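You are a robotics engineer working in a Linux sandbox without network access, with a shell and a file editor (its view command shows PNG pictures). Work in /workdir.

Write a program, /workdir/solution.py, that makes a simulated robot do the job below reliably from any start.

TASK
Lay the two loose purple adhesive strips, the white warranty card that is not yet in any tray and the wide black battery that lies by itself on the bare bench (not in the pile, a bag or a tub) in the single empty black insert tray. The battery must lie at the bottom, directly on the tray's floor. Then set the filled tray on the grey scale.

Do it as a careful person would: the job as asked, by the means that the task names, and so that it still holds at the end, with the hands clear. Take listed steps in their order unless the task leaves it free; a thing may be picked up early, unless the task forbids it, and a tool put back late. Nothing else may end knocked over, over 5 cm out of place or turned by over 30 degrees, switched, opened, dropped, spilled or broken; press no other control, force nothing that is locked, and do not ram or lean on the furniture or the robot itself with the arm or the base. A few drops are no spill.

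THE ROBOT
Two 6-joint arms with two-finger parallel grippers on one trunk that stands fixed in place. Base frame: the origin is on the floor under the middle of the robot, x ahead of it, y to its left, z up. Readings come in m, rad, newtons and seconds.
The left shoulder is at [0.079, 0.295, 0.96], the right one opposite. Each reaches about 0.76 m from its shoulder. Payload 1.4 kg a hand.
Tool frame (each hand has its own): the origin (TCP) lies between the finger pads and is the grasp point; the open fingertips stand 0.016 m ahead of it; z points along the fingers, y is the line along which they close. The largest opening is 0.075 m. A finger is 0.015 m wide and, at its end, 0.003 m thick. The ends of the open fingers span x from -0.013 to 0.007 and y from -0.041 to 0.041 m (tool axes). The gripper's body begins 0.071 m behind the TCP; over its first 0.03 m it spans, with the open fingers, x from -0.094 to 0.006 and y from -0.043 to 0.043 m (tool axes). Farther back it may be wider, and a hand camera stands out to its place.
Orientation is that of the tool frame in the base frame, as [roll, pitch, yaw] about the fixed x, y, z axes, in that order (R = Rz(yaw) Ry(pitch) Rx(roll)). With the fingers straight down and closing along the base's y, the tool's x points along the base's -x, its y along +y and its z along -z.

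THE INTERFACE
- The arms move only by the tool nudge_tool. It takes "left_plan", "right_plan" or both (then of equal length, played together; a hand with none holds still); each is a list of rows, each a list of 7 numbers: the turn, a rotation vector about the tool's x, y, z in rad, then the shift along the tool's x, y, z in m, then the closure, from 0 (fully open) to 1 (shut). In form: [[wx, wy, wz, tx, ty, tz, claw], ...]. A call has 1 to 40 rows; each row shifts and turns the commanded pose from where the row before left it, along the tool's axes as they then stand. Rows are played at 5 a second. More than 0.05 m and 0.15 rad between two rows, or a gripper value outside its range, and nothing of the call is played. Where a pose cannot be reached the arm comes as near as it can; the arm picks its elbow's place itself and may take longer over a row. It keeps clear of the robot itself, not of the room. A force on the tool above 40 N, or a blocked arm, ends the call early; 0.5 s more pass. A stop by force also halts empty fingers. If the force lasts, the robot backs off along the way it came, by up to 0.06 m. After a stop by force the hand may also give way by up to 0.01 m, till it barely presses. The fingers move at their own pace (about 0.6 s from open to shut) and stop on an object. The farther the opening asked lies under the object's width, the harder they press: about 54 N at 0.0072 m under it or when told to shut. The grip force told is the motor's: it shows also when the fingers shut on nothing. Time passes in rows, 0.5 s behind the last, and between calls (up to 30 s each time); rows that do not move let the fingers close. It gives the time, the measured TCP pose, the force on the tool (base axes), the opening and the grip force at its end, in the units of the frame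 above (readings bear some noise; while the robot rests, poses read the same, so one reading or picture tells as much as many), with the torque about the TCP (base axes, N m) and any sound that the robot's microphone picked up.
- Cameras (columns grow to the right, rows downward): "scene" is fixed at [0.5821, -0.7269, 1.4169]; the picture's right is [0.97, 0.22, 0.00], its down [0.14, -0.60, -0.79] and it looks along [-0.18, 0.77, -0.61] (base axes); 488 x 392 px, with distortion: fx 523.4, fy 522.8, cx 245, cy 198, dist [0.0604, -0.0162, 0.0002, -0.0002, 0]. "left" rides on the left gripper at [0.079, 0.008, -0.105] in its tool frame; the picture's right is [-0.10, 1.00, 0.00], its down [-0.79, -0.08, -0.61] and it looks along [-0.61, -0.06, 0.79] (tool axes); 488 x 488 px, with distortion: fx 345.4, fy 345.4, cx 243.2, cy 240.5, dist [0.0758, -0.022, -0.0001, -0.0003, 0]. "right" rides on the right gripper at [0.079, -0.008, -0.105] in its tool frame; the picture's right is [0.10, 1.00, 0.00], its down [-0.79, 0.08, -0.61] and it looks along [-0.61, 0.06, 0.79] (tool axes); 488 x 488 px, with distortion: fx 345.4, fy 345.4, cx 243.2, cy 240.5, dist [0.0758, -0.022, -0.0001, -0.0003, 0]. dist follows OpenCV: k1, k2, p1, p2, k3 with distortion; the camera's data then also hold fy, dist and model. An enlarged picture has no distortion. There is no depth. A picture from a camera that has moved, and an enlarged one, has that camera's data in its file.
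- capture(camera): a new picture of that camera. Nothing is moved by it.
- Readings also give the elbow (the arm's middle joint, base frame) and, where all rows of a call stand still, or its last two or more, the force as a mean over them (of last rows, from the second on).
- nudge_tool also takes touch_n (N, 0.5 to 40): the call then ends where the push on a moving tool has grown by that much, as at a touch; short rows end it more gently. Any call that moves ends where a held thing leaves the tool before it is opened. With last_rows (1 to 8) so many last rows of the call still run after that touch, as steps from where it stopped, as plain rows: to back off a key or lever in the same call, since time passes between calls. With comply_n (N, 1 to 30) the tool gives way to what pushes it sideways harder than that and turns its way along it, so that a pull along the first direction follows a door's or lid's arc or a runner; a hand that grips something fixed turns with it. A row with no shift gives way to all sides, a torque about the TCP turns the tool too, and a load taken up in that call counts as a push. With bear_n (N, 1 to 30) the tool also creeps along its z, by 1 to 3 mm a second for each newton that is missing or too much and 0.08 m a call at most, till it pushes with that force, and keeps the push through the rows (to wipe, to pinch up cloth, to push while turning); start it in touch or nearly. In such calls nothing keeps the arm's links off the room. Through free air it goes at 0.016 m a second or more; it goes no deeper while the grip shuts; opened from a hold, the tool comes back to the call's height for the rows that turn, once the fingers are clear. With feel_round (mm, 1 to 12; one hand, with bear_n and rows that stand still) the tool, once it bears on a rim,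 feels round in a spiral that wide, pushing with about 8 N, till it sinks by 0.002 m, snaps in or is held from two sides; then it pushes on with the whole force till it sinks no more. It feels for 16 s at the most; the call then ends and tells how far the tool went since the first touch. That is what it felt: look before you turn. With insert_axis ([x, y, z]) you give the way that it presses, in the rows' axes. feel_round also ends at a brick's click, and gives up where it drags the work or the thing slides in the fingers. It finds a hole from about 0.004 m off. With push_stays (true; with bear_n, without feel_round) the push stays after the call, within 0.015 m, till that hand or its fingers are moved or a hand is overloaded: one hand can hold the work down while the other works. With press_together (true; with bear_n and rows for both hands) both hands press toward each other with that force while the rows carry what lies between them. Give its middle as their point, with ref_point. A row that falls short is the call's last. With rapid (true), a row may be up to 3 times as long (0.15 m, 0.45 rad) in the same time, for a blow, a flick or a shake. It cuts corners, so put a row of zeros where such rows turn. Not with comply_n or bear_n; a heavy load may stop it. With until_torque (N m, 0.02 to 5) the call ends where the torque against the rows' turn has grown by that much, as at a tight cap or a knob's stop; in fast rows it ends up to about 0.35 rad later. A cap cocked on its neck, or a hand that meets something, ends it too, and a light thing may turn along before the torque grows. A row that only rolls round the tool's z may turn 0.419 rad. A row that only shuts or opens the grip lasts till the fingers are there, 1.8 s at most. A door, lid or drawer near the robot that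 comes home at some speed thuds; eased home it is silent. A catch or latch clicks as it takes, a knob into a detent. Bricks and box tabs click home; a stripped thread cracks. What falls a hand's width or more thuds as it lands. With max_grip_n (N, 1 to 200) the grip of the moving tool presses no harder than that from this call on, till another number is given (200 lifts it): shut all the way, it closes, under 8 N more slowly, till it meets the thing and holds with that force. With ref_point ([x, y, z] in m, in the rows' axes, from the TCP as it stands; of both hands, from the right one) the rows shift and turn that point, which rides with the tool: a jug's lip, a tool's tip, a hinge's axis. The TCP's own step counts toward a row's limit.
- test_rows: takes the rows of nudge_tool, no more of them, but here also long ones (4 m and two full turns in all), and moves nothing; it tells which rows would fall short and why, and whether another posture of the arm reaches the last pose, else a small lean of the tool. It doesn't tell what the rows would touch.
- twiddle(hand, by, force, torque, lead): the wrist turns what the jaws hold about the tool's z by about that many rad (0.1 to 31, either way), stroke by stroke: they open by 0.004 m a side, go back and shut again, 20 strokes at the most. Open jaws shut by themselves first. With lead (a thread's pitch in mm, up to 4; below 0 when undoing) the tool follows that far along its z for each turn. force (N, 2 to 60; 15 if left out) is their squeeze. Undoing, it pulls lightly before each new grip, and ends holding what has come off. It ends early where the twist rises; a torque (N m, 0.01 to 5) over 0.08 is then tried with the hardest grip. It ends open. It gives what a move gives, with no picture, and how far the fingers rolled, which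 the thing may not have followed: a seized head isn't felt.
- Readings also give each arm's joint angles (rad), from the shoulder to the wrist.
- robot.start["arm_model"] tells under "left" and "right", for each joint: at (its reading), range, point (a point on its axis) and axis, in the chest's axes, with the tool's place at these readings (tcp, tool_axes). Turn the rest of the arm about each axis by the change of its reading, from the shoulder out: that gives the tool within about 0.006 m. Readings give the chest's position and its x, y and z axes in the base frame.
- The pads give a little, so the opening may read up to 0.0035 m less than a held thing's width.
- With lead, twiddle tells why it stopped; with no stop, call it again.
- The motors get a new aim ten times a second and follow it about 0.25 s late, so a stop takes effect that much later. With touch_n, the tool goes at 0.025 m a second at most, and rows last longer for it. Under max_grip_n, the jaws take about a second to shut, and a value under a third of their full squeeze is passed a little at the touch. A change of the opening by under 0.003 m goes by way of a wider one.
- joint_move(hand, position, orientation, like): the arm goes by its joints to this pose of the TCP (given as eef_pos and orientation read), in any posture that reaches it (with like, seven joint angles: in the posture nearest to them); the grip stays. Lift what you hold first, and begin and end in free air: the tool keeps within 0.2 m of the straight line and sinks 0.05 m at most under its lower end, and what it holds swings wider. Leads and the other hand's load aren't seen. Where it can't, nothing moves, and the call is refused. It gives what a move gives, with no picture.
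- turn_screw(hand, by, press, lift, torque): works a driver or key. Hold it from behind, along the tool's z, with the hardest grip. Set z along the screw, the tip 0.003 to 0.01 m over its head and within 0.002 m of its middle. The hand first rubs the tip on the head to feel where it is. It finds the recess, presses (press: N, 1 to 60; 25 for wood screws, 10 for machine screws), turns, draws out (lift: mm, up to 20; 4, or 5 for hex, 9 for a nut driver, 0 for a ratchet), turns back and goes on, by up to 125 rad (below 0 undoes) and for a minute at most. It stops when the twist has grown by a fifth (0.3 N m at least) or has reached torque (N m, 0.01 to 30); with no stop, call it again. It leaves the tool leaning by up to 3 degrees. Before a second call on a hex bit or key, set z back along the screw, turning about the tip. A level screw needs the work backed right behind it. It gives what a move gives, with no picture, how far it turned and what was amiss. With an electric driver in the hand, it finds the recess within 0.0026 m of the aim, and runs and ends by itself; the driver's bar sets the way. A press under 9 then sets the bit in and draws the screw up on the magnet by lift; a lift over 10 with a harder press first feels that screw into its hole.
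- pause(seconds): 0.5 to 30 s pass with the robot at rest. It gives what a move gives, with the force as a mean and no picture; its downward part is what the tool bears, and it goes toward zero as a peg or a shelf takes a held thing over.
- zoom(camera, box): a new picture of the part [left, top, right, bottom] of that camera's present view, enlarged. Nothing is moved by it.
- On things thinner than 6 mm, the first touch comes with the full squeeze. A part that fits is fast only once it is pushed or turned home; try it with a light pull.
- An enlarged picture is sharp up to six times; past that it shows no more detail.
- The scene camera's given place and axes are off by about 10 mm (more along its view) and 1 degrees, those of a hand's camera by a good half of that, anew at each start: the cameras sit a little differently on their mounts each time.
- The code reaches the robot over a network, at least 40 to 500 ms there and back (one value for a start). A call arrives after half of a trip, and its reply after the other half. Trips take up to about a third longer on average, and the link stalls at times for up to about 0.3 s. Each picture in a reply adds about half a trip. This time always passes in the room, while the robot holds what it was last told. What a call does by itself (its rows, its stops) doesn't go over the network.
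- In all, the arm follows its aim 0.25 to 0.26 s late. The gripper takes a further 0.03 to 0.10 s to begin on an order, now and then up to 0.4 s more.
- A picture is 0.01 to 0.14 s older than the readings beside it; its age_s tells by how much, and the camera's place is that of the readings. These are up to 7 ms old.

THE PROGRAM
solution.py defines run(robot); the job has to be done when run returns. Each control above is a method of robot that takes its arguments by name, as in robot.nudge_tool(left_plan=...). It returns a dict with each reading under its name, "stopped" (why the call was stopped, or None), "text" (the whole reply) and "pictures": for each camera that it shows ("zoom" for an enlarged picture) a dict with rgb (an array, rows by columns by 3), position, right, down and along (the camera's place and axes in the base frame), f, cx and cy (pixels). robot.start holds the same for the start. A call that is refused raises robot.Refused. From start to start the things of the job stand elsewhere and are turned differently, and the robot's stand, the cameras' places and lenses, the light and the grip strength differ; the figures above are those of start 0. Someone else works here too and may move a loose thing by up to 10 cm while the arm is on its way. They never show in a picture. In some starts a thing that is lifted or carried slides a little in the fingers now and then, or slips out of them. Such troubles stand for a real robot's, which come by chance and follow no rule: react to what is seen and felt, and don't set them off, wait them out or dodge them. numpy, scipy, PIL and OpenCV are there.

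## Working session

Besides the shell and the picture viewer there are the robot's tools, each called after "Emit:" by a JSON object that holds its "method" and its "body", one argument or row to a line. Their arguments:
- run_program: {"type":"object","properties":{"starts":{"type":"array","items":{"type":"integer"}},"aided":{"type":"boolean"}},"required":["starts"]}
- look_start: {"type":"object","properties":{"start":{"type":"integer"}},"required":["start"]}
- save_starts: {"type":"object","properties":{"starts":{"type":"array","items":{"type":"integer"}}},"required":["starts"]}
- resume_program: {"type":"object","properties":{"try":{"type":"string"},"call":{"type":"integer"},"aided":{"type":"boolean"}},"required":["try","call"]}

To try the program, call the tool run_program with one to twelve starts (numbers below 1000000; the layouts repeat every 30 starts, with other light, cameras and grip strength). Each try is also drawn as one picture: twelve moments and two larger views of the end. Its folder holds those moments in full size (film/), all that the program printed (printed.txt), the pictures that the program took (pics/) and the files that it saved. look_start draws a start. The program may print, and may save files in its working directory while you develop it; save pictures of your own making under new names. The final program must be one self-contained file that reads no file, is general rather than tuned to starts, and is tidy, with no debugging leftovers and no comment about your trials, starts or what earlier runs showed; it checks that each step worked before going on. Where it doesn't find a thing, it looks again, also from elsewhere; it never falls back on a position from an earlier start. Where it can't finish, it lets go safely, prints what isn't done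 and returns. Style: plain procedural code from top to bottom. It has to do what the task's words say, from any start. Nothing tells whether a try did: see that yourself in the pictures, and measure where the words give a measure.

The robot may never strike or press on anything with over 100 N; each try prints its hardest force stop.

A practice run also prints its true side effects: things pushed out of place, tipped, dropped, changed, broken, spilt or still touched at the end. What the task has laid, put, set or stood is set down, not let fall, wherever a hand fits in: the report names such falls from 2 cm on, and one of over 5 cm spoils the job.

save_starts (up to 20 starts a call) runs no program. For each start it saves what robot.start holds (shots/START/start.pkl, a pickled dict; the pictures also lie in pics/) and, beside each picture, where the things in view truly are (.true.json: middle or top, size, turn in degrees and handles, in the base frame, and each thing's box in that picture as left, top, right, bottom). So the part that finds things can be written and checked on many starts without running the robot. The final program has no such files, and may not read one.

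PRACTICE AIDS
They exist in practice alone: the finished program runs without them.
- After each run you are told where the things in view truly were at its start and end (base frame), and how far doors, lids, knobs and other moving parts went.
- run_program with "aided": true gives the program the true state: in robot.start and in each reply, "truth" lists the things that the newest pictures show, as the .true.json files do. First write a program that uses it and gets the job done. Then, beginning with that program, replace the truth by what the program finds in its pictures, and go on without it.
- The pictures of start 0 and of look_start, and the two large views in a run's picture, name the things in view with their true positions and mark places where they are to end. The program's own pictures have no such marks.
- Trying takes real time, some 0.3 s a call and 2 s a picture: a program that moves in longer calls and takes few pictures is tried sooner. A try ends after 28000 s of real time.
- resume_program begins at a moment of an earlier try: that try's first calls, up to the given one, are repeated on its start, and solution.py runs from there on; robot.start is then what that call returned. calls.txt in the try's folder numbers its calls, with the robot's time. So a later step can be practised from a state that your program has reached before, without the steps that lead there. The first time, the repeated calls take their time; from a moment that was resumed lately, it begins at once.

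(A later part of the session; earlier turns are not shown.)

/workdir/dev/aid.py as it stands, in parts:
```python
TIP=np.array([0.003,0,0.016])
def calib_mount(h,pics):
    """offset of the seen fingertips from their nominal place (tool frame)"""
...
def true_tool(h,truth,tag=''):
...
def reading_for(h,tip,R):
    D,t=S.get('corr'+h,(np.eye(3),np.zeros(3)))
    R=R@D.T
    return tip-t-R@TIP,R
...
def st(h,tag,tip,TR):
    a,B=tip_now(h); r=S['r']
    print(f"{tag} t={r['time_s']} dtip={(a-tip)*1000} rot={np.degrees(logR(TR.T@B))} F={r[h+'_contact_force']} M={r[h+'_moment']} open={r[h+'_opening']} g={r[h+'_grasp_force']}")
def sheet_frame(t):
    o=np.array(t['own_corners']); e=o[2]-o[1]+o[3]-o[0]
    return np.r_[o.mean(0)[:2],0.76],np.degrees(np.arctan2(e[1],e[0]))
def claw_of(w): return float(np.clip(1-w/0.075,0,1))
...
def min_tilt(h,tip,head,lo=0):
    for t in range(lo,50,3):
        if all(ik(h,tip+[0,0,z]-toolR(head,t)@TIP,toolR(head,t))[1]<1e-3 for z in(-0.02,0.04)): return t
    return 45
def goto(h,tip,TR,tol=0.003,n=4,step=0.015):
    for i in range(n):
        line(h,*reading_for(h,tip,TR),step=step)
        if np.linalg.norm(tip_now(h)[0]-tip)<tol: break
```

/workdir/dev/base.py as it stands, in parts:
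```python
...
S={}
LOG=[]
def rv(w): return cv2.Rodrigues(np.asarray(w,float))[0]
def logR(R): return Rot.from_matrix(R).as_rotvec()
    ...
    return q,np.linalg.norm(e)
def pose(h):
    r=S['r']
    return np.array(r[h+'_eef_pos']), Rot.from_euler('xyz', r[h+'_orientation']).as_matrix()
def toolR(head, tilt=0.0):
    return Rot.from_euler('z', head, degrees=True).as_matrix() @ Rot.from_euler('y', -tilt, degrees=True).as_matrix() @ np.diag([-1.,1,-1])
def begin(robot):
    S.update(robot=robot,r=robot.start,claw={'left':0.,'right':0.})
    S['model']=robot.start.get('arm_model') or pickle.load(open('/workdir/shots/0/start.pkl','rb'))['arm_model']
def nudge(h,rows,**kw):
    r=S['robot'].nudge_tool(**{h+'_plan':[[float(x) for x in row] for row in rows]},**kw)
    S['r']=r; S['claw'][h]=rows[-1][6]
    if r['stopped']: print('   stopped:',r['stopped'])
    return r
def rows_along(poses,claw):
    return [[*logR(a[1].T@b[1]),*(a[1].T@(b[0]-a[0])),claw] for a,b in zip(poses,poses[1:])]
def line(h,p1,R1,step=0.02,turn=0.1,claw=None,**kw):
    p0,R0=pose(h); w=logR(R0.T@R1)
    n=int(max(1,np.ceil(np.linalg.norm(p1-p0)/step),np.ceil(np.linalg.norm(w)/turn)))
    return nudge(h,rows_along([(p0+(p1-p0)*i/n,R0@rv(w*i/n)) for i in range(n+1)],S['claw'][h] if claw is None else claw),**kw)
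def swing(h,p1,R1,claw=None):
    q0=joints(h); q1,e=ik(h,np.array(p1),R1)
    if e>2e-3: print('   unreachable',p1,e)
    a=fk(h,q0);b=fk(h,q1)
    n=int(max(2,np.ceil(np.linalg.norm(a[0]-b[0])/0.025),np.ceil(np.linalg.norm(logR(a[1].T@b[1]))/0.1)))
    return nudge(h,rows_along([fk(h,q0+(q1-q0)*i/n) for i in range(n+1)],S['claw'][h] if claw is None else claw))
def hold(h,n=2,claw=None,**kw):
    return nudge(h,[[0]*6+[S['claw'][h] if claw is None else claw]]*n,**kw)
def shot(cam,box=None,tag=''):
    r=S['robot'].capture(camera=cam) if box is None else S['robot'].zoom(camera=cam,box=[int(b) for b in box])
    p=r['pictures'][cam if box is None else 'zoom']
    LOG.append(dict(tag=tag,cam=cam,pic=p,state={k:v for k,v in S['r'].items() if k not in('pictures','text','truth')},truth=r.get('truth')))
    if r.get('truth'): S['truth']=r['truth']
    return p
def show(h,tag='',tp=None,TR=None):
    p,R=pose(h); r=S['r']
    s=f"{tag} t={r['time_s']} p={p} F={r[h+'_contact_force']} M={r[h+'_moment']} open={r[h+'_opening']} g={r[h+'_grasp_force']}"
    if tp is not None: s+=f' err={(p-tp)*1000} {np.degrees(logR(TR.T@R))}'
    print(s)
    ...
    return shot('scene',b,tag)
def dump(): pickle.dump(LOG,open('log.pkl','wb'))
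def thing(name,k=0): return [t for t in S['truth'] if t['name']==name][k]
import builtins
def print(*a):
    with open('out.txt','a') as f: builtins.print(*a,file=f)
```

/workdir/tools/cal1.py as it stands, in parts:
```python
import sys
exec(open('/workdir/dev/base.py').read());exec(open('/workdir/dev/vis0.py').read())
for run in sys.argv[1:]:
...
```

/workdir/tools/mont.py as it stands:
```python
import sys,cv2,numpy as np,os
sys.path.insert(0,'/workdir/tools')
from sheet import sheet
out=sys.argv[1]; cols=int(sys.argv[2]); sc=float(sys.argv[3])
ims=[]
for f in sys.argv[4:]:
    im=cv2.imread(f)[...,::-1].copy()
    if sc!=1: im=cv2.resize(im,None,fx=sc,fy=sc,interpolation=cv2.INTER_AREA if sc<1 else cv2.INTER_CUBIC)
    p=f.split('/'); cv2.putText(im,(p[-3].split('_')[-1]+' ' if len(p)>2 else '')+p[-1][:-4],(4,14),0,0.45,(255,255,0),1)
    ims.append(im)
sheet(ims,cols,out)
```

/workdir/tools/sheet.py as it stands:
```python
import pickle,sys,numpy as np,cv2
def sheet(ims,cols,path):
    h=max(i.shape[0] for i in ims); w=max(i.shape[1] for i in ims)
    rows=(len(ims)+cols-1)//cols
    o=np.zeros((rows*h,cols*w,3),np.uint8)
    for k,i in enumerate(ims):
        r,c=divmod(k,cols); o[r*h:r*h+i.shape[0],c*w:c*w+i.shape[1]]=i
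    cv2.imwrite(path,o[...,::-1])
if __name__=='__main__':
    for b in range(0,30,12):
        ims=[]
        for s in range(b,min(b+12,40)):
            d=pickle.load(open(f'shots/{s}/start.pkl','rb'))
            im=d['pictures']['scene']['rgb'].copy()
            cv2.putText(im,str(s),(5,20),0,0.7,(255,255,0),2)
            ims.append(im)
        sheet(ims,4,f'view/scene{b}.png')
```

```bash
cd /workdir; R=$(ls -d runs/* | tail -1); cat $R/out.txt | cut -c1-170; python3 tools/mont.py view/a.png 6 0.5 $(ls $R/pics/*.png | tail -18)
```

```text
mount [-6.2889 -3.5155 22.4798] 0.712318874888913
  true : n=167 r=0.31 rot [1.8073 1.1294 2.2195] tip off [ 0.3424  4.135  -0.191 ]
PINCH adhesive strip 1 dhead -90 tilt 33 w0 0.07 depth 0.012 w 0.048 roll 0
  true low: n=92 r=0.26 rot [-0.9488  1.8631  2.2009] tip off [-1.8726  6.8681 -3.8455]
  3 t=9.9 dtip=[-0.6925 -0.6874  3.2218] rot=[ 0.1367 -0.0261 -0.0242] F=[11.6, -5.1, 1.3] M=[0.24, -0.07, 0.07] open=0.0699 g=0.0
  press t=11.3 dtip=[-0.7014 -0.6211  1.9297] rot=[ 0.2488 -0.0877 -0.0189] F=[7.1, -2.4, 6.3] M=[0.32, -0.05, 0.16] open=0.0696 g=0.0
  shut t=14.0 dtip=[ 4.5423 -2.4361  2.3822] rot=[-0.2231 -1.3845  0.1384] F=[10.8, -4.5, 2.8] M=[0.09, 0.13, 0.12] open=0.0476 g=0.1
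     TRUTH up [0.633, 0.077, 0.76] sides [55. 30. 56. 30.] z [0.76 0.76 0.76 0.76] 0.76 1.0
     TRUTH end [0.633, 0.077, 0.76] sides [55. 30. 56. 30.] z [0.76 0.76 0.76 0.76] 0.76 1.0
PINCH adhesive strip 1 dhead -90 tilt 33 w0 0.07 depth 0.012 w 0.048 roll 1
  true low: n=117 r=0.40 rot [-0.1703  1.5193  2.0348] tip off [-2.2899  7.3663 -5.3923]
  3 t=32.0 dtip=[ 0.2371 -1.8178  5.4635] rot=[-0.022  -0.2802 -0.0495] F=[9.6, -2.8, -1.4] M=[0.03, 0.09, -0.06] open=0.0725 g=0.0
  press t=33.4 dtip=[ 3.0864 -2.1108  1.3436] rot=[-0.0101 -0.9616  0.123 ] F=[1.2, 0.1, 3.4] M=[0.09, 0.03, 0.01] open=0.0725 g=0.0
  shut t=35.5 dtip=[ 4.6227 -2.3831  0.8872] rot=[-0.3234 -1.3425  0.3614] F=[5.3, -1.7, 3.6] M=[0.04, 0.05, 0.01] open=0.0476 g=0.4
     TRUTH up [0.628, 0.073, 0.76] sides [56. 30. 56. 30.] z [0.76 0.76 0.76 0.76] 0.76 1.0
     TRUTH end [0.628, 0.073, 0.76] sides [56. 30. 56. 30.] z [0.76 0.76 0.76 0.76] 0.76 1.0
PINCH adhesive strip 1 dhead -90 tilt 30 w0 0.07 depth 0.012 w 0.048 roll -1
  true low: n=92 r=0.35 rot [-0.618   1.6183  2.2872] tip off [-2.2609  6.4748 -4.72  ]
  3 t=49.9 dtip=[ 2.1525 -0.6603  7.0131] rot=[-0.2347 -0.2844  0.1787] F=[-2.0, 0.3, 1.5] M=[0.05, 0.03, -0.04] open=0.0723 g=0.0
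  press t=51.3 dtip=[ 2.2879 -0.8488  0.9434] rot=[-0.0458 -0.5784  0.1366] F=[10.5, -2.3, 6.7] M=[-0.11, 0.2, -0.09] open=0.0723 g=0.0
  shut t=53.7 dtip=[ 2.8736 -2.6011  0.5055] rot=[ 0.2158 -1.1629 -0.0446] F=[-0.6, 1.1, 4.4] M=[-0.08, 0.04, -0.08] open=0.0473 g=0.0
     TRUTH up [0.62, 0.077, 0.804] sides [47. 31. 45. 30.] z [0.79  0.799 0.806 0.794] 0.815 0.93
     TRUTH end [0.629, 0.073, 0.76] sides [56. 30. 56. 30.] z [0.76 0.76 0.76 0.76] 0.76 1.0
PINCH adhesive strip 0 dhead -90 tilt 24 w0 0.07 depth 0.012 w 0.048 roll 2
   unreachable [0.6048 0.1073 0.8104] 0.051411123258091634
  true low: n=174 r=0.31 rot [0.8703 1.0638 2.063 ] tip off [-2.1115  3.8489 -1.6585]
  3 t=70.5 dtip=[ 3.8894 -0.5786 14.3254] rot=[-0.783  -0.6616  0.2578] F=[-8.2, 2.2, 0.5] M=[0.06, 0.02, 0.04] open=0.0724 g=0.1
  press t=71.8 dtip=[ 4.0894 -0.7786  3.7254] rot=[-0.783  -0.6616  0.2578] F=[6.0, -1.6, 2.9] M=[0.07, -0.09, 0.0] open=0.0722 g=0.1
  shut t=74.2 dtip=[ 5.533  -0.7983  4.7532] rot=[-1.1024 -1.043   0.4734] F=[-7.4, 1.7, 0.2] M=[-0.01, -0.01, 0.0] open=0.0473 g=0.2
     TRUTH up [0.598, 0.109, 0.76] sides [56. 29. 55. 30.] z [0.76 0.76 0.76 0.76] 0.76 1.0
     TRUTH end [0.598, 0.109, 0.76] sides [56. 29. 55. 30.] z [0.76 0.76 0.76 0.76] 0.76 1.0
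PINCH adhesive strip 0 dhead -90 tilt 24 w0 0.07 depth 0.012 w 0.048 roll -2
  true low: n=164 r=0.24 rot [-0.3008 -0.141   2.0638] tip off [5.9895 4.7404 5.2915]
  3 t=86.6 dtip=[-1.5023  1.6153 10.0328] rot=[-0.1241  0.2884  0.436 ] F=[-6.3, 2.9, 1.2] M=[0.03, 0.03, -0.04] open=0.0721 g=0.0
  press t=88.0 dtip=[-0.884   1.2895  9.4401] rot=[-0.1278  0.1739  0.4329] F=[3.6, 0.0, 5.9] M=[-0.03, 0.27, -0.14] open=0.0721 g=0.3
  shut t=90.1 dtip=[-1.9588 -0.6217  8.7489] rot=[ 0.2656 -0.0049  0.1655] F=[1.4, 0.2, 5.4] M=[-0.01, 0.17, -0.06] open=0.048 g=0.0
     TRUTH up [0.599, 0.107, 0.76] sides [56. 29. 56. 29.] z [0.76 0.76 0.76 0.76] 0.76 1.0
     TRUTH end [0.595, 0.104, 0.76] sides [56. 31. 56. 29.] z [0.76 0.76 0.76 0.76] 0.76 1.0
PINCH adhesive strip 0 dhead -90 tilt 24 w0 0.07 depth 0.012 w 0.042 roll 0
  true low: n=177 r=0.32 rot [0.8403 1.1587 1.9058] tip off [-0.3052  7.2371 -2.5011]
  3 t=107.9 dtip=[-0.2917 -1.014   2.6658] rot=[-0.0723 -0.3342  0.1396] F=[10.2, -3.2, 0.7] M=[-0.14, 0.06, -0.08] open=0.0699 g=0.1
  press t=109.3 dtip=[-0.4563 -1.1462  1.5784] rot=[-0.1249 -0.5058  0.0374] F=[6.3, -0.4, 4.3] M=[-0.01, 0.15, -0.13] open=0.0696 g=0.6
  shut t=111.9 dtip=[ 1.41   -3.8952  1.8392] rot=[-0.3137 -1.3035 -0.0594] F=[6.4, -1.7, 3.3] M=[0.0, 0.12, -0.04] open=0.0413 g=0.5
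     TRUTH up [0.593, 0.105, 0.797] sides [42. 31. 40. 30.] z [0.789 0.788 0.788 0.786] 0.805 0.85
     TRUTH end [0.596, 0.106, 0.76] sides [56. 30. 57. 30.] z [0.76 0.76 0.76 0.76] 0.76 1.0
PINCH warranty card 0 dhead 0 tilt 9 w0 0.075 depth 0.012 w 0.056 roll 0
  true low: n=130 r=0.21 rot [-0.4877  1.4866  2.5171] tip off [-5.1027 -1.0463 -0.0147]
  3 t=129.3 dtip=[ 2.1095 -0.4861  9.4135] rot=[ 0.7335 -0.3969 -0.1186] F=[4.4, -0.4, 0.6] M=[0.05, 0.06, -0.04] open=0.0752 g=0.1
  press t=130.8 dtip=[ 2.9574 -0.4024  1.515 ] rot=[ 0.9025 -0.4619 -0.1127] F=[8.1, -3.0, 5.5] M=[0.21, 0.26, 0.02] open=0.0752 g=0.0
  shut t=133.3 dtip=[0.1747 0.9741 0.7098] rot=[ 0.2693 -0.2585  0.1483] F=[-14.1, 4.8, 4.4] M=[-0.05, -0.07, 0.01] open=0.0553 g=0.2
     TRUTH up [0.558, 0.163, 0.801] sides [72. 60. 72. 56.] z [0.799 0.795 0.792 0.794] 0.808 0.97
     TRUTH end [0.555, 0.165, 0.76] sides [72. 64. 72. 63.] z [0.76 0.76 0.76 0.76] 0.76 1.0
PINCH warranty card 0 dhead 0 tilt 6 w0 0.075 depth 0.012 w 0.056 roll 1.2
  true low: n=125 r=0.26 rot [-0.4331  1.0388  2.4212] tip off [-5.2081 -1.4135 -1.4677]
  3 t=145.3 dtip=[ 5.0552 -0.7005 14.5049] rot=[ 1.1804 -0.3604 -0.1058] F=[-10.5, 1.6, -0.5] M=[0.01, 0.0, 0.06] open=0.0749 g=0.1
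  press t=146.7 dtip=[ 6.4325 -1.0784  2.1038] rot=[ 1.342  -0.5966 -0.0936] F=[6.2, -1.7, 2.8] M=[0.07, 0.09, 0.01] open=0.0749 g=0.1
  shut t=148.6 dtip=[ 4.3221 -0.0357  1.3996] rot=[ 0.9589 -0.4615  0.0072] F=[3.8, -0.4, 2.5] M=[0.06, 0.12, 0.02] open=0.0563 g=0.0
     TRUTH up [0.56, 0.16, 0.76] sides [72. 65. 72. 63.] z [0.76 0.76 0.76 0.76] 0.76 1.0
     TRUTH end [0.56, 0.16, 0.76] sides [72. 64. 72. 64.] z [0.76 0.76 0.76 0.76] 0.76 1.0
PINCH warranty card 0 dhead 0 tilt 9 w0 0.075 depth 0.012 w 0.05 roll -1.2
  true low: n=121 r=0.27 rot [-0.5999  0.9373  2.1942] tip off [-5.1808  1.5229 -0.5141]
  3 t=163.3 dtip=[ 0.2302 -0.4008  4.1078] rot=[ 0.2182 -0.1251 -0.3156] F=[-4.0, 0.5, 0.0] M=[0.02, 0.01, -0.02] open=0.0752 g=0.2
  press t=164.7 dtip=[ 3.424  -1.37    1.7086] rot=[ 0.8879 -0.3813 -0.4181] F=[5.6, -0.8, 3.1] M=[-0.02, -0.07, 0.01] open=0.0751 g=0.1
  shut t=167.8 dtip=[ 6.4452 -2.5988  1.9119] rot=[ 1.5485 -0.8106 -0.4615] F=[6.0, -1.1, 0.2] M=[0.08, 0.06, -0.04] open=0.0533 g=0.2
     TRUTH up [0.558, 0.16, 0.799] sides [71. 55. 72. 54.] z [0.794 0.794 0.788 0.79 ] 0.809 0.91
     TRUTH end [0.553, 0.163, 0.76] sides [72. 64. 72. 64.] z [0.76 0.76 0.76 0.76] 0.76 1.0
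```

View /workdir/view/a.png

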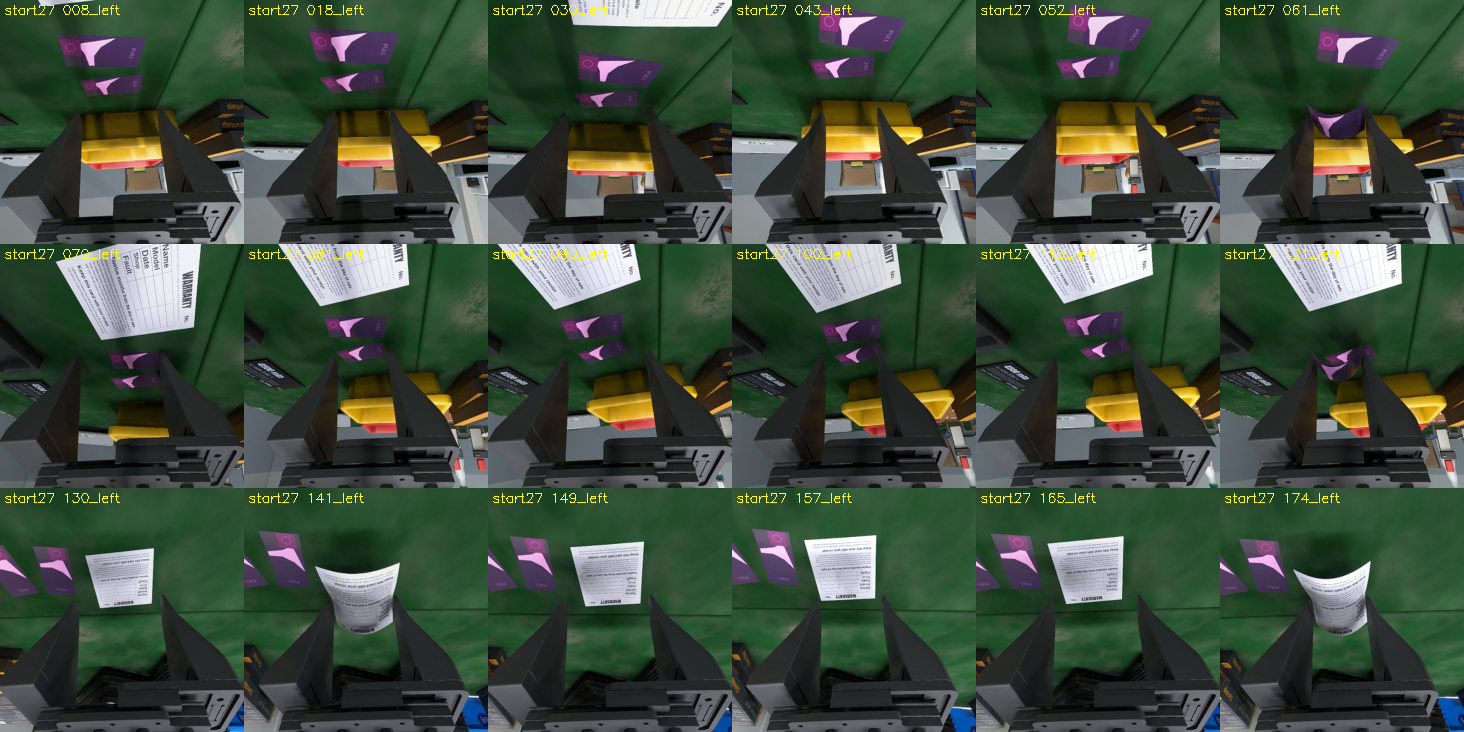

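```bash
cd /workdir; python3 - <<'E'
s=open('dev/base.py').read()
a=s.index('def fk(');b=s.index('def pose(')
new='''T0=np.array([[0,0,1.],[0,1,0],[-1,0,0]]); HAND=np.array([0.0438,0,0.1664]); L1,L2,L3=0.264,0.2522,0.074
def foot(h): return np.array([0.06,0.3 if h=='left' else -0.3,0.96])
def fk(h,q):
    yaw,sh,el,wr,side,roll=q; pitch=sh+el+wr
    r=0.02+L1*np.cos(sh)+L2*np.cos(sh+el)+L3*np.cos(pitch); z=-(L1*np.sin(sh)+L2*np.sin(sh+el)+L3*np.sin(pitch))
    R=rv([0,0,yaw])@Rot.from_euler('YZX',[pitch,side,roll]).as_matrix()@T0
    return foot(h)+[r*np.cos(yaw),r*np.sin(yaw),z]+R@HAND,R
def ik(h,p,R):
    w=p-R@HAND-foot(h); yaw=np.arctan2(w[1],w[0])
    pitch,side,roll=Rot.from_matrix(rv([0,0,-yaw])@R@T0.T).as_euler('YZX')
    r=np.hypot(w[0],w[1])-0.02-L3*np.cos(pitch); d=-w[2]-L3*np.sin(pitch)
    el=np.arccos(np.clip((r*r+d*d-L1**2-L2**2)/(2*L1*L2),-1,1))
    sh=np.arctan2(d,r)-np.arctan2(L2*np.sin(el),L1+L2*np.cos(el))
    q=np.array([yaw,sh,el,pitch-sh-el,side,roll])
    return q,min(el-0.3,2.7-el,1.536-abs(q[3]-0.24),1.4-abs(side),2.05-abs(roll))
def jac(h,q,pt=np.zeros(3)):
    p,R=fk(h,q); out=[]
    for d in np.eye(6)*1e-5:
        a,B=fk(h,q+d); out.append(np.r_[a+B@pt-p-R@pt,logR(B@R.T)]/1e-5)
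    return np.array(out).T
def joints(h): return ik(h,*pose(h))[0]
'''
s=s[:a]+new+s[b:]
s=s.replace("q1,e=ik(h,np.array(p1),R1)\n    if e>2e-3:","q1,e=ik(h,np.array(p1),R1)\n    if e<0:")
s=s.replace("    S['r']=r; S['claw']","    MOVES.append(dict(h=h,rows=rows,kw=kw,a={k:v for k,v in S['r'].items() if k.startswith(h)},b={k:v for k,v in r.items() if k.startswith(h)},stopped=r['stopped']))\n    S['r']=r; S['claw']")
s=s.replace("LOG=[]","LOG=[];MOVES=[]").replace("def dump(): pickle.dump(LOG,open('log.pkl','wb'))","def dump(): pickle.dump(LOG,open('log.pkl','wb')); pickle.dump(MOVES,open('moves.pkl','wb'))")
open('dev/base.py','w').write(s)
s=open('dev/aid.py').read().replace("[1]<1e-3 for z in(-0.02,0.04)","[1]>0.08 for z in(-0.03,0.04)")
open('dev/aid.py','w').write(s)
exec(open('dev/base.py').read().replace('def print','def print2'))
L=pickle.load(open('runs/008_start27/log.pkl','rb'))
for e in L[:20:4]:
    S['r']=e['state'];p,R=pose('left');q,m=ik('left',p,R);a,B=fk('left',q)
    print(q,np.array(S['r']['left_joint angles'])[J],m,a-p,np.abs(B-R).max())
E
cat > dev/e2.py <<'E'
def pinch(h,name,k,dhead,w0,force,w,roll=0,tilt=None,pics=False,**kw):
    def get(): return sorted([t for t in S['r']['truth'] if t['name']==name],key=lambda t:t['centre'][0])[k]
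    def tr(tag):
        t=get(); o=np.array(t['own_corners']); print('     TRUTH',tag,t['centre'],'sides',np.round(1000*np.linalg.norm(o-np.roll(o,1,0),axis=1)),'z',o[:,2],t['top_z'],t['lies_open'])
    c,yaw=sheet_frame(get()); head=yaw+dhead
    tilt=min_tilt(h,c,head) if tilt is None else tilt
    TR=toolR(head,tilt); TR=rv(toolR(head)[:,0]*np.radians(roll))@TR
    print('PINCH',name,k,'dhead',dhead,'tilt',tilt,'w0',w0,'force',force,'w',w,'roll',roll,kw)
    swing(h,*reading_for(h,c+[0,0,0.03],TR),claw=claw_of(w0))
    true_tool(h,[t for t in S['r']['truth'] if t.get('top_z',0)<0.763],'low')
    goto(h,c+[0,0,0.012],TR); goto(h,c+[0,0,0.003],TR); st(h,'  3',c,TR)
    p,R=pose(h); line(h,p-[0,0,0.008],R,step=0.005)
    ax=[float(x) for x in R.T@[0,0,-1]]
    hold(h,12,bear_n=force,insert_axis=ax,**kw); st(h,'  press',c,TR)
    nudge(h,[[0]*6+[claw_of(x)] for x in np.linspace(w0,w,6)[1:]]+[[0]*6+[claw_of(w)]],bear_n=force,insert_axis=ax); st(h,'  shut',c,TR)
    goto(h,c+[0,0,0.035],TR,tol=0.01,step=0.01); tr('up')
    goto(h,c+[0,0,0.003],TR,step=0.01)
    hold(h,4,claw_of(0.072))
    goto(h,c+[0,0,0.04],TR,tol=0.01)
def run(robot):
    begin(robot); S['truth']=robot.start['truth']; h='left'
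    card,cy=sheet_frame(thing('warranty card'))
    pics=[robot.start['pictures'][h]]
    swing(h,card+[-0.09,0,0.14],toolR(-20,10)); pics.append(shot(h))
    swing(h,card+[-0.06,0.03,0.1],toolR(-40,5)); pics.append(shot(h))
    calib_mount(h,pics); true_tool(h,S['truth'])
    pinch(h,'adhesive strip',1,-90,0.075,8,0.044,0)
    pinch(h,'adhesive strip',1,-90,0.075,8,0.044,1.5)
    pinch(h,'adhesive strip',1,-90,0.075,8,0.044,-1.5)
    pinch(h,'adhesive strip',0,-90,0.075,8,0.044,1.5,comply_n=1)
    pinch(h,'adhesive strip',0,-90,0.075,8,0.044,-1.5,comply_n=1)
    pinch(h,'warranty card',0,0,0.075,8,0.053,1.5)
    pinch(h,'warranty card',0,0,0.075,8,0.053,-1.5)
    dump()
E
cat dev/base.py dev/vis0.py dev/aid.py dev/e2.py > solution.py
```

```text
[-0.3279 -0.9207  1.002   1.3135 -0.0022  0.0213] [ 0.328  0.651  1.241  1.073  1.569 -0.021] 0.46253959028122504 [-0.  0. -0.] 4.440892098500626e-16
[-0.3236 -0.2886  0.2922  1.015  -0.2328  0.2907] [ 0.325  1.281  0.532  0.773  1.339 -0.291] -0.007818977009773798 [0. 0. 0.] 1.8041124150158794e-16
[-0.3714 -0.3296  0.3507  1.0136 -0.0915  0.1384] [ 0.37   1.244  0.585  0.777  1.478 -0.14 ] 0.05068589417540037 [0. 0. 0.] 2.7755575615628914e-16
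[-0.3258 -0.3971  0.4475  1.1633 -0.2171  0.5747] [ 0.326  1.173  0.689  0.922  1.353 -0.574] 0.14746316511181906 [ 0.  0. -0.] 3.3306690738754696e-16
[-0.2367 -0.3765  0.3885  1.4772  0.162  -1.1488] [0.237 1.196 0.627 1.237 1.733 1.148] 0.08851843623914657 [-0.  0.  0.] 4.440892098500626e-16
```

Emit:
{"method": "run_program", "body": {
  "starts": [27],
  "aided": true
}}

```text
start 27: the program ran to its end; ended at 157 s after 116 calls; force stops 0; side effects: none; picture: runs/009_start27/film.png
truly, at the start (base frame, m): wide battery middle [0.552, -0.056, 0.762], turned -45.0 degrees; insert top [0.43, 0.079, 0.762], turned -45.0 degrees; adhesive strip middle [0.605, 0.11, 0.76], its own corners [[0.573, 0.104, 0.76], [0.592, 0.081, 0.76], [0.636, 0.116, 0.76], [0.617, 0.139, 0.76]], 100% lying open; adhesive strip middle [0.64, 0.082, 0.76], its own corners [[0.61, 0.07, 0.76], [0.633, 0.051, 0.76], [0.67, 0.093, 0.76], [0.647, 0.113, 0.76]], 100% lying open; warranty card middle [0.559, 0.163, 0.76], its own corners [[0.511, 0.156, 0.76], [0.56, 0.115, 0.76], [0.606, 0.17, 0.76], [0.557, 0.211, 0.76]], 100% lying open; insert tray middle [0.431, 0.078, 0.767], turned -45.0 degrees; check scale middle [0.719, -0.276, 0.769], turned -150.0 degrees; check scale tare button middle [0.643, -0.249, 0.779], slid to -0.0 (shut 0.0, open 0.002); phone battery middle [0.637, 0.37, 0.821], turned -173.0 degrees; phone battery middle [0.639, 0.37, 0.816], turned -170.0 degrees; phone battery middle [0.638, 0.366, 0.807], turned -165.0 degrees; phone battery middle [0.639, 0.369, 0.812], turned -169.0 degrees; phone battery middle [0.642, 0.367, 0.803], turned -164.0 degrees; phone battery middle [0.641, 0.363, 0.794], turned -156.0 degrees;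 phone battery middle [0.642, 0.367, 0.798], turned -163.0 degrees; phone battery middle [0.642, 0.361, 0.789], turned -157.0 degrees
truly, at the end (base frame, m): wide battery middle [0.552, -0.056, 0.762], turned -45.0 degrees; insert top [0.43, 0.079, 0.762], turned -45.0 degrees; adhesive strip middle [0.581, 0.12, 0.76], its own corners [[0.601, 0.096, 0.76], [0.571, 0.09, 0.76], [0.561, 0.145, 0.761], [0.591, 0.151, 0.76]], 100% lying open; adhesive strip middle [0.624, 0.084, 0.762], its own corners [[0.593, 0.078, 0.76], [0.612, 0.055, 0.76], [0.655, 0.089, 0.76], [0.636, 0.113, 0.76]], 100% lying open; warranty card middle [0.564, 0.16, 0.76], its own corners [[0.516, 0.154, 0.76], [0.564, 0.112, 0.76], [0.612, 0.165, 0.76], [0.564, 0.208, 0.76]], 100% lying open; insert tray middle [0.431, 0.078, 0.767], turned -45.0 degrees; check scale middle [0.719, -0.276, 0.769], turned -150.0 degrees; phone battery middle [0.716, 0.027, 0.765], turned 45.0 degrees; phone battery middle [0.642, 0.359, 0.785], turned -157.0 degrees; phone battery middle [0.642, 0.358, 0.776], turned -151.0 degrees; phone battery middle [0.642, 0.361, 0.789], turned -157.0 degrees; phone battery middle [0.642, 0.36, 0.78], turned -154.0 degrees; phone battery middle [0.641, 0.358, 0.771], turned -150.0 degrees; phone battery middle [0.638, 0.366, 0.807], turned -165.0 degrees; phone battery middle [0.641, 0.363, 0.794], turned -156.0 degrees; phone battery middle [0.637, 0.37, 0.821], turned -173.0 degrees
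truly, parts that move: check scale tare button slides from 0 (shut) to 2 (open) mm: -0 at the start, -0 to -0 on the way, -0 at the end
```

```bash
cd /workdir; R=$(ls -d runs/* | tail -1); cat $R/out.txt | cut -c1-170
```

```text
mount [-6.1414 -3.1921 23.2523] 0.699646135996554
  true : n=168 r=0.34 rot [1.7972 1.0936 2.1872] tip off [ 0.5989  4.5992 -0.8649]
PINCH adhesive strip 1 dhead -90 tilt 36 w0 0.075 force 8 w 0.044 roll 0 {}
  true low: n=106 r=0.29 rot [-0.2818  1.6675  1.9474] tip off [-0.8646  7.442  -4.2915]
  3 t=9.7 dtip=[ 1.0258 -2.2828  1.8865] rot=[-0.019  -0.5724  0.2522] F=[-3.3, 2.6, 1.7] M=[0.09, -0.16, 0.03] open=0.0747 g=0.1
  press t=13.7 dtip=[ 1.6126 -1.4911  0.3234] rot=[-0.2001 -0.8532  0.2523] F=[-3.3, 0.7, 9.4] M=[0.35, -0.19, 0.18] open=0.0752 g=0.1
  shut t=16.2 dtip=[ 5.4663 -3.4542  0.1853] rot=[-0.33   -2.0493  0.4494] F=[-1.3, 1.0, 9.5] M=[0.11, 0.14, 0.07] open=0.0428 g=1.9
     TRUTH up [0.634, 0.085, 0.798] sides [44. 30. 41. 30.] z [0.787 0.789 0.792 0.79 ] 0.807 0.85
PINCH adhesive strip 1 dhead -90 tilt 36 w0 0.075 force 8 w 0.044 roll 1.5 {}
  true low: n=105 r=0.37 rot [-0.0367  1.6406  1.9384] tip off [-1.9127  4.0832 -5.9446]
  3 t=34.1 dtip=[-1.0081  0.8376  3.2324] rot=[0.0663 0.237  0.0381] F=[-4.2, 1.3, 0.8] M=[0.01, 0.02, 0.05] open=0.0751 g=0.0
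  press t=38.1 dtip=[-1.3527  0.6498 -0.6879] rot=[ 0.1198  0.4015 -0.0619] F=[-8.8, 2.5, 9.6] M=[0.31, -0.12, 0.2] open=0.0748 g=0.0
  shut t=40.8 dtip=[ 5.6067 -3.7242 -0.9152] rot=[ 0.3548 -1.6556  0.2516] F=[-8.3, 2.8, 9.5] M=[0.21, -0.05, 0.11] open=0.0436 g=0.0
     TRUTH up [0.63, 0.081, 0.762] sides [55. 31. 54. 30.] z [0.76 0.76 0.76 0.76] 0.765 1.0
PINCH adhesive strip 1 dhead -90 tilt 33 w0 0.075 force 8 w 0.044 roll -1.5 {}
  true low: n=55 r=0.53 rot [-0.6614  1.206   1.1557] tip off [-1.3633  7.2602 -5.8865]
  3 t=58.6 dtip=[-0.1897 -0.1198  4.3014] rot=[ 0.1249 -0.0541  0.1979] F=[10.7, -2.9, -1.1] M=[0.02, 0.09, 0.08] open=0.0746 g=0.0
  press t=62.6 dtip=[ 4.2046 -2.2955 -0.6171] rot=[ 0.2685 -1.6037  0.1738] F=[-2.6, 1.9, 8.0] M=[-0.15, 0.31, -0.14] open=0.0746 g=0.0
  shut t=65.0 dtip=[ 4.4136 -6.9921 -2.0668] rot=[ 1.2954 -2.0234  0.1138] F=[-8.7, 3.9, 9.7] M=[-0.09, 0.23, -0.12] open=0.0431 g=0.3
     TRUTH up [0.622, 0.089, 0.805] sides [48. 30. 42. 30.] z [0.804 0.798 0.794 0.795] 0.811 0.89
PINCH adhesive strip 0 dhead -90 tilt 27 w0 0.075 force 8 w 0.044 roll 1.5 {'comply_n': 1}
  true low: n=118 r=0.31 rot [-0.1344  0.4105  1.9965] tip off [-2.216   4.0286 -3.4724]
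  3 t=79.1 dtip=[-0.5089 -0.2346  3.7489] rot=[0.3534 0.0948 0.025 ] F=[-8.2, 1.6, 0.6] M=[0.02, -0.01, -0.01] open=0.0751 g=0.2
  press t=83.1 dtip=[-0.0966 -1.0056  0.8591] rot=[-0.0691 -0.0745 -0.2237] F=[0.2, 0.1, 9.8] M=[0.23, -0.2, 0.09] open=0.0745 g=0.1
  shut t=85.8 dtip=[ 5.3105 -3.8228 -0.3386] rot=[-0.8744 -1.3501  0.1272] F=[3.7, 1.1, 11.2] M=[0.09, 0.21, -0.01] open=0.0437 g=0.2
     TRUTH up [0.597, 0.106, 0.76] sides [56. 30. 56. 30.] z [0.76 0.76 0.76 0.76] 0.76 1.0
PINCH adhesive strip 0 dhead -90 tilt 24 w0 0.075 force 8 w 0.044 roll -1.5 {'comply_n': 1}
  true low: n=116 r=0.35 rot [0.2895 1.2604 1.6454] tip off [-1.7334  7.4345 -5.577 ]
  3 t=101.2 dtip=[0.9083 0.0984 0.9846] rot=[-0.0402 -0.0871 -0.1109] F=[-5.7, 2.2, 1.5] M=[0.04, -0.06, -0.08] open=0.0748 g=0.1
  press t=105.2 dtip=[ 1.5796 -1.216  -2.3718] rot=[ 0.8673 -0.7438 -0.1974] F=[-0.9, 1.8, 9.5] M=[-0.13, 0.27, -0.08] open=0.0748 g=0.0
  shut t=107.4 dtip=[ 1.6143 -3.9742 -3.2583] rot=[ 1.3935 -0.9317 -0.5428] F=[-10.0, 4.5, 9.4] M=[-0.01, 0.04, -0.07] open=0.0443 g=2.8
   stopped: stopped in row 4 (left hand): the held thing left the tool; the commanded pose is now the measured one
     TRUTH up [0.585, 0.119, 0.762] sides [56. 30. 56. 30.] z [0.763 0.76  0.761 0.764] 0.764 1.0
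PINCH warranty card 0 dhead 0 tilt 12 w0 0.075 force 8 w 0.053 roll 1.5 {}
  true low: n=85 r=0.08 rot [-0.9068  1.4167  2.5502] tip off [-4.9629 -0.6357 -2.5719]
  3 t=121.9 dtip=[-1.8629  0.8817  0.8869] rot=[-0.1276  0.0229 -0.0132] F=[5.8, -1.3, 0.1] M=[0.09, 0.07, -0.07] open=0.0749 g=0.0
  press t=126.0 dtip=[-1.5183  1.0904 -0.7099] rot=[-0.0423 -0.0996 -0.1183] F=[9.4, -2.7, 9.3] M=[0.3, 0.4, 0.02] open=0.075 g=0.7
  shut t=127.8 dtip=[-6.2273  3.1186 -1.6231] rot=[-0.5835  0.2879  0.4706] F=[1.4, -0.8, 9.5] M=[0.09, 0.24, -0.01] open=0.0533 g=3.2
     TRUTH up [0.564, 0.16, 0.76] sides [72. 64. 72. 64.] z [0.76 0.76 0.76 0.76] 0.76 1.0
PINCH warranty card 0 dhead 0 tilt 15 w0 0.075 force 8 w 0.053 roll -1.5 {}
  true low: n=83 r=0.10 rot [-0.0278  0.9163  2.4618] tip off [-3.7589  2.4403 -1.5704]
  3 t=141.9 dtip=[ 1.2715 -1.1196  2.9286] rot=[ 0.4171 -0.2685 -0.1528] F=[8.6, -3.0, 2.4] M=[-0.08, 0.02, -0.08] open=0.0748 g=0.2
  press t=145.9 dtip=[ 1.2997 -0.8624  0.6331] rot=[ 0.8328 -0.4578 -0.3114] F=[2.9, -0.9, 8.9] M=[-0.18, -0.19, -0.01] open=0.0745 g=0.0
  shut t=147.8 dtip=[ 7.2506 -3.904  -0.3504] rot=[ 2.0695 -0.9171 -0.5044] F=[-1.2, -0.7, 9.9] M=[0.02, 0.19, 0.0] open=0.0531 g=2.7
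     TRUTH up [0.564, 0.16, 0.76] sides [72. 64. 72. 64.] z [0.76 0.76 0.76 0.76] 0.76 1.0
```

```bash
cd /workdir; cat > tools/stiff.py <<'E'
import sys
exec(open('dev/base.py').read().replace('def print','def print2'))
X=[];Y=[];free=[]
for run in sys.argv[1:]:
  for m in pickle.load(open(run+'/moves.pkl','rb')):
    h=m['h']
    def get(r):
        S['r']=r;p,R=pose(h);q=ik(h,p,R)[0]
        return p,R,q,jac(h,q).T@np.r_[r[h+'_contact_force'],r[h+'_moment']]
    p,R,q,t=get(m['a']);p1,R1,q1,t1=get(m['b'])
    if p1[2]>0.785: free.append(t1)
    if m['kw'] or m['stopped']: continue
    for row in m['rows']: p=p+R@row[3:6];R=R@rv(row[:3])
    qc=ik(h,p,R)[0]
    if np.abs(qc-q).max()>0.4: continue
    X.append(q1-qc);Y.append(t1-t)
X=np.array(X);Y=np.array(Y)
for j in range(6):
    k=X[:,j]@Y[:,j]/(X[:,j]@X[:,j]); print(j,'k',round(k,1),'res',np.std(Y[:,j]-k*X[:,j]).round(3),'sd',Y[:,j].std().round(3))
print('free torque mean',np.mean(free,0),'sd',np.std(free,0),'max',np.abs(free).max(0))
E
python3 tools/stiff.py runs/009_start27
```

```text
0 k 48.2 res 0.592 sd 0.598
1 k 37.9 res 2.233 sd 2.335
2 k 47.0 res 2.88 sd 3.083
3 k -13.4 res 2.593 sd 2.617
4 k -2.9 res 0.219 sd 0.219
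5 k 11.0 res 0.297 sd 0.298
free torque mean [-0.0246  0.3014  0.4064  0.3223 -0.0143 -0.0246] sd [0.5042 1.3913 2.384  2.1463 0.1762 0.2337] max [1.2893 2.7413 3.9526 3.806  0.4713 0.6502]
```

```bash
cd /workdir; cat >> dev/aid.py <<'E'
KJ=np.array([130,130,130,60,20,20.])
def shove(h,dp,dw=np.zeros(3),n=2,claw=None):
    p,R=pose(h); tip=p+R@TIP
    P=[(tip+dp*i/n-rv(dw*i/n)@R@TIP,rv(dw*i/n)@R) for i in range(n+1)]
    return nudge(h,rows_along(P,S['claw'][h] if claw is None else claw))
def give(h,F):
    Jm=jac(h,joints(h),TIP); d=Jm@(Jm.T@[0,0,-F,0,0,0]/KJ)
    return d[:3],d[3:]
def press(h,force,c,TR,head):
    ax=np.array([np.cos(np.radians(head)),np.sin(np.radians(head)),0])
    step=1.0;last=0
    for i in range(12):
        F=S['r'][h+'_contact_force'][2]; M=ax@S['r'][h+'_moment']
        lean=M/max(F,1)/0.039 if F>force*0.6 else 0
        st(h,f'   p{i} lean={lean:.2f}',c,TR)
        if F>force-1.5 and abs(lean)<0.4: break
        if lean*last<0: step*=0.6
        last=lean or last
        dp,dw=give(h,np.clip(force-F,-3,6))
        shove(h,dp,dw+ax*np.radians(step*np.clip(lean,-1,1)),n=3)
E
python3 - <<'E'
s=open('/workdir/dev/e2.py').read()
a=s.index("    p,R=pose(h); line(h,p-");b=s.index("    goto(h,c+[0,0,0.035]")
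s=s[:a]+"""    press(h,force,c,TR,head)
    nudge(h,[[0]*6+[claw_of(x)] for x in np.linspace(w0,w,6)[1:]]+[[0]*6+[claw_of(w)]]); st(h,'  shut',c,TR)
    shove(h,*give(h,-force),n=3); st(h,'  ease',c,TR)
"""+s[b:]
s=s.replace(",comply_n=1","").replace(",8,",",9,")
open('/workdir/dev/e2.py','w').write(s)
s=open('/workdir/dev/aid.py').read()
s=s.replace('''print(f"{tag} t={r['time_s']} dtip={(a-tip)*1000} rot={np.degrees(logR(TR.T@B))} F={r[h+'_contact_force']} M={r[h+'_moment']} open={r[h+'_opening']} g={r[h+'_grasp_force']}")''','''print(f"{tag} d={np.round((a-tip)*1000,1)} rot={np.round(np.degrees(logR(TR.T@B)),1)} Fz={r[h+'_contact_force'][2]} M={r[h+'_moment']} w={r[h+'_opening']} g={r[h+'_grasp_force']}")''')
open('/workdir/dev/aid.py','w').write(s)
E
cat dev/base.py dev/vis0.py dev/aid.py dev/e2.py > solution.py
```

```text
(no output)
```

Emit:
{"method": "run_program", "body": {
  "starts": [27],
  "aided": true
}}

```text
start 27: the program ran to its end; ended at 191 s after 156 calls; force stops 0; side effects: none; picture: runs/010_start27/film.png
truly, at the start (base frame, m): wide battery middle [0.552, -0.056, 0.762], turned -45.0 degrees; insert top [0.43, 0.079, 0.762], turned -45.0 degrees; adhesive strip middle [0.605, 0.11, 0.76], its own corners [[0.573, 0.104, 0.76], [0.592, 0.081, 0.76], [0.636, 0.116, 0.76], [0.617, 0.139, 0.76]], 100% lying open; adhesive strip middle [0.64, 0.082, 0.76], its own corners [[0.61, 0.07, 0.76], [0.633, 0.051, 0.76], [0.67, 0.093, 0.76], [0.647, 0.113, 0.76]], 100% lying open; warranty card middle [0.559, 0.163, 0.76], its own corners [[0.511, 0.156, 0.76], [0.56, 0.115, 0.76], [0.606, 0.17, 0.76], [0.557, 0.211, 0.76]], 100% lying open; insert tray middle [0.431, 0.078, 0.767], turned -45.0 degrees;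 check scale middle [0.719, -0.276, 0.769], turned -150.0 degrees; check scale tare button middle [0.643, -0.249, 0.779], slid to -0.0 (shut 0.0, open 0.002); phone battery middle [0.637, 0.37, 0.821], turned -173.0 degrees; phone battery middle [0.639, 0.37, 0.816], turned -170.0 degrees; phone battery middle [0.638, 0.366, 0.807], turned -165.0 degrees; phone battery middle [0.639, 0.369, 0.812], turned -169.0 degrees; phone battery middle [0.642, 0.367, 0.803], turned -164.0 degrees; phone battery middle [0.641, 0.363, 0.794], turned -156.0 degrees; phone battery middle [0.642, 0.367, 0.798], turned -163.0 degrees; phone battery middle [0.642, 0.361, 0.789], turned -157.0 degrees
truly, at the end (base frame, m): wide battery middle [0.552, -0.056, 0.762], turned -45.0 degrees; insert top [0.43, 0.079, 0.762], turned -45.0 degrees; adhesive strip middle [0.606, 0.109, 0.76], its own corners [[0.575, 0.103, 0.76], [0.594, 0.08, 0.76], [0.637, 0.115, 0.76], [0.618, 0.139, 0.76]], 100% lying open; adhesive strip middle [0.633, 0.071, 0.76], its own corners [[0.603, 0.062, 0.76], [0.624, 0.041, 0.76], [0.664, 0.081, 0.76], [0.642, 0.102, 0.76]], 100% lying open; warranty card middle [0.56, 0.163, 0.76], its own corners [[0.512, 0.155, 0.76], [0.561, 0.114, 0.76], [0.607, 0.17, 0.76], [0.558, 0.211, 0.76]], 100% lying open; insert tray middle [0.431, 0.078, 0.767], turned -45.0 degrees; check scale middle [0.719, -0.276, 0.769], turned -150.0 degrees; phone battery middle [0.716, 0.027, 0.765], turned 45.0 degrees; phone battery middle [0.642, 0.358, 0.776], turned -151.0 degrees; phone battery middle [0.642, 0.359, 0.785], turned -157.0 degrees; phone battery middle [0.641, 0.358, 0.771], turned -150.0 degrees; phone battery middle [0.642, 0.36, 0.78], turned -154.0 degrees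; phone battery middle [0.642, 0.361, 0.789], turned -157.0 degrees; phone battery middle [0.641, 0.363, 0.794], turned -156.0 degrees; phone battery middle [0.638, 0.366, 0.807], turned -165.0 degrees; phone battery middle [0.642, 0.367, 0.803], turned -164.0 degrees
truly, parts that move: check scale tare button slides from 0 (shut) to 2 (open) mm: -0 at the start, -0 to -0 on the way, -0 at the end
```

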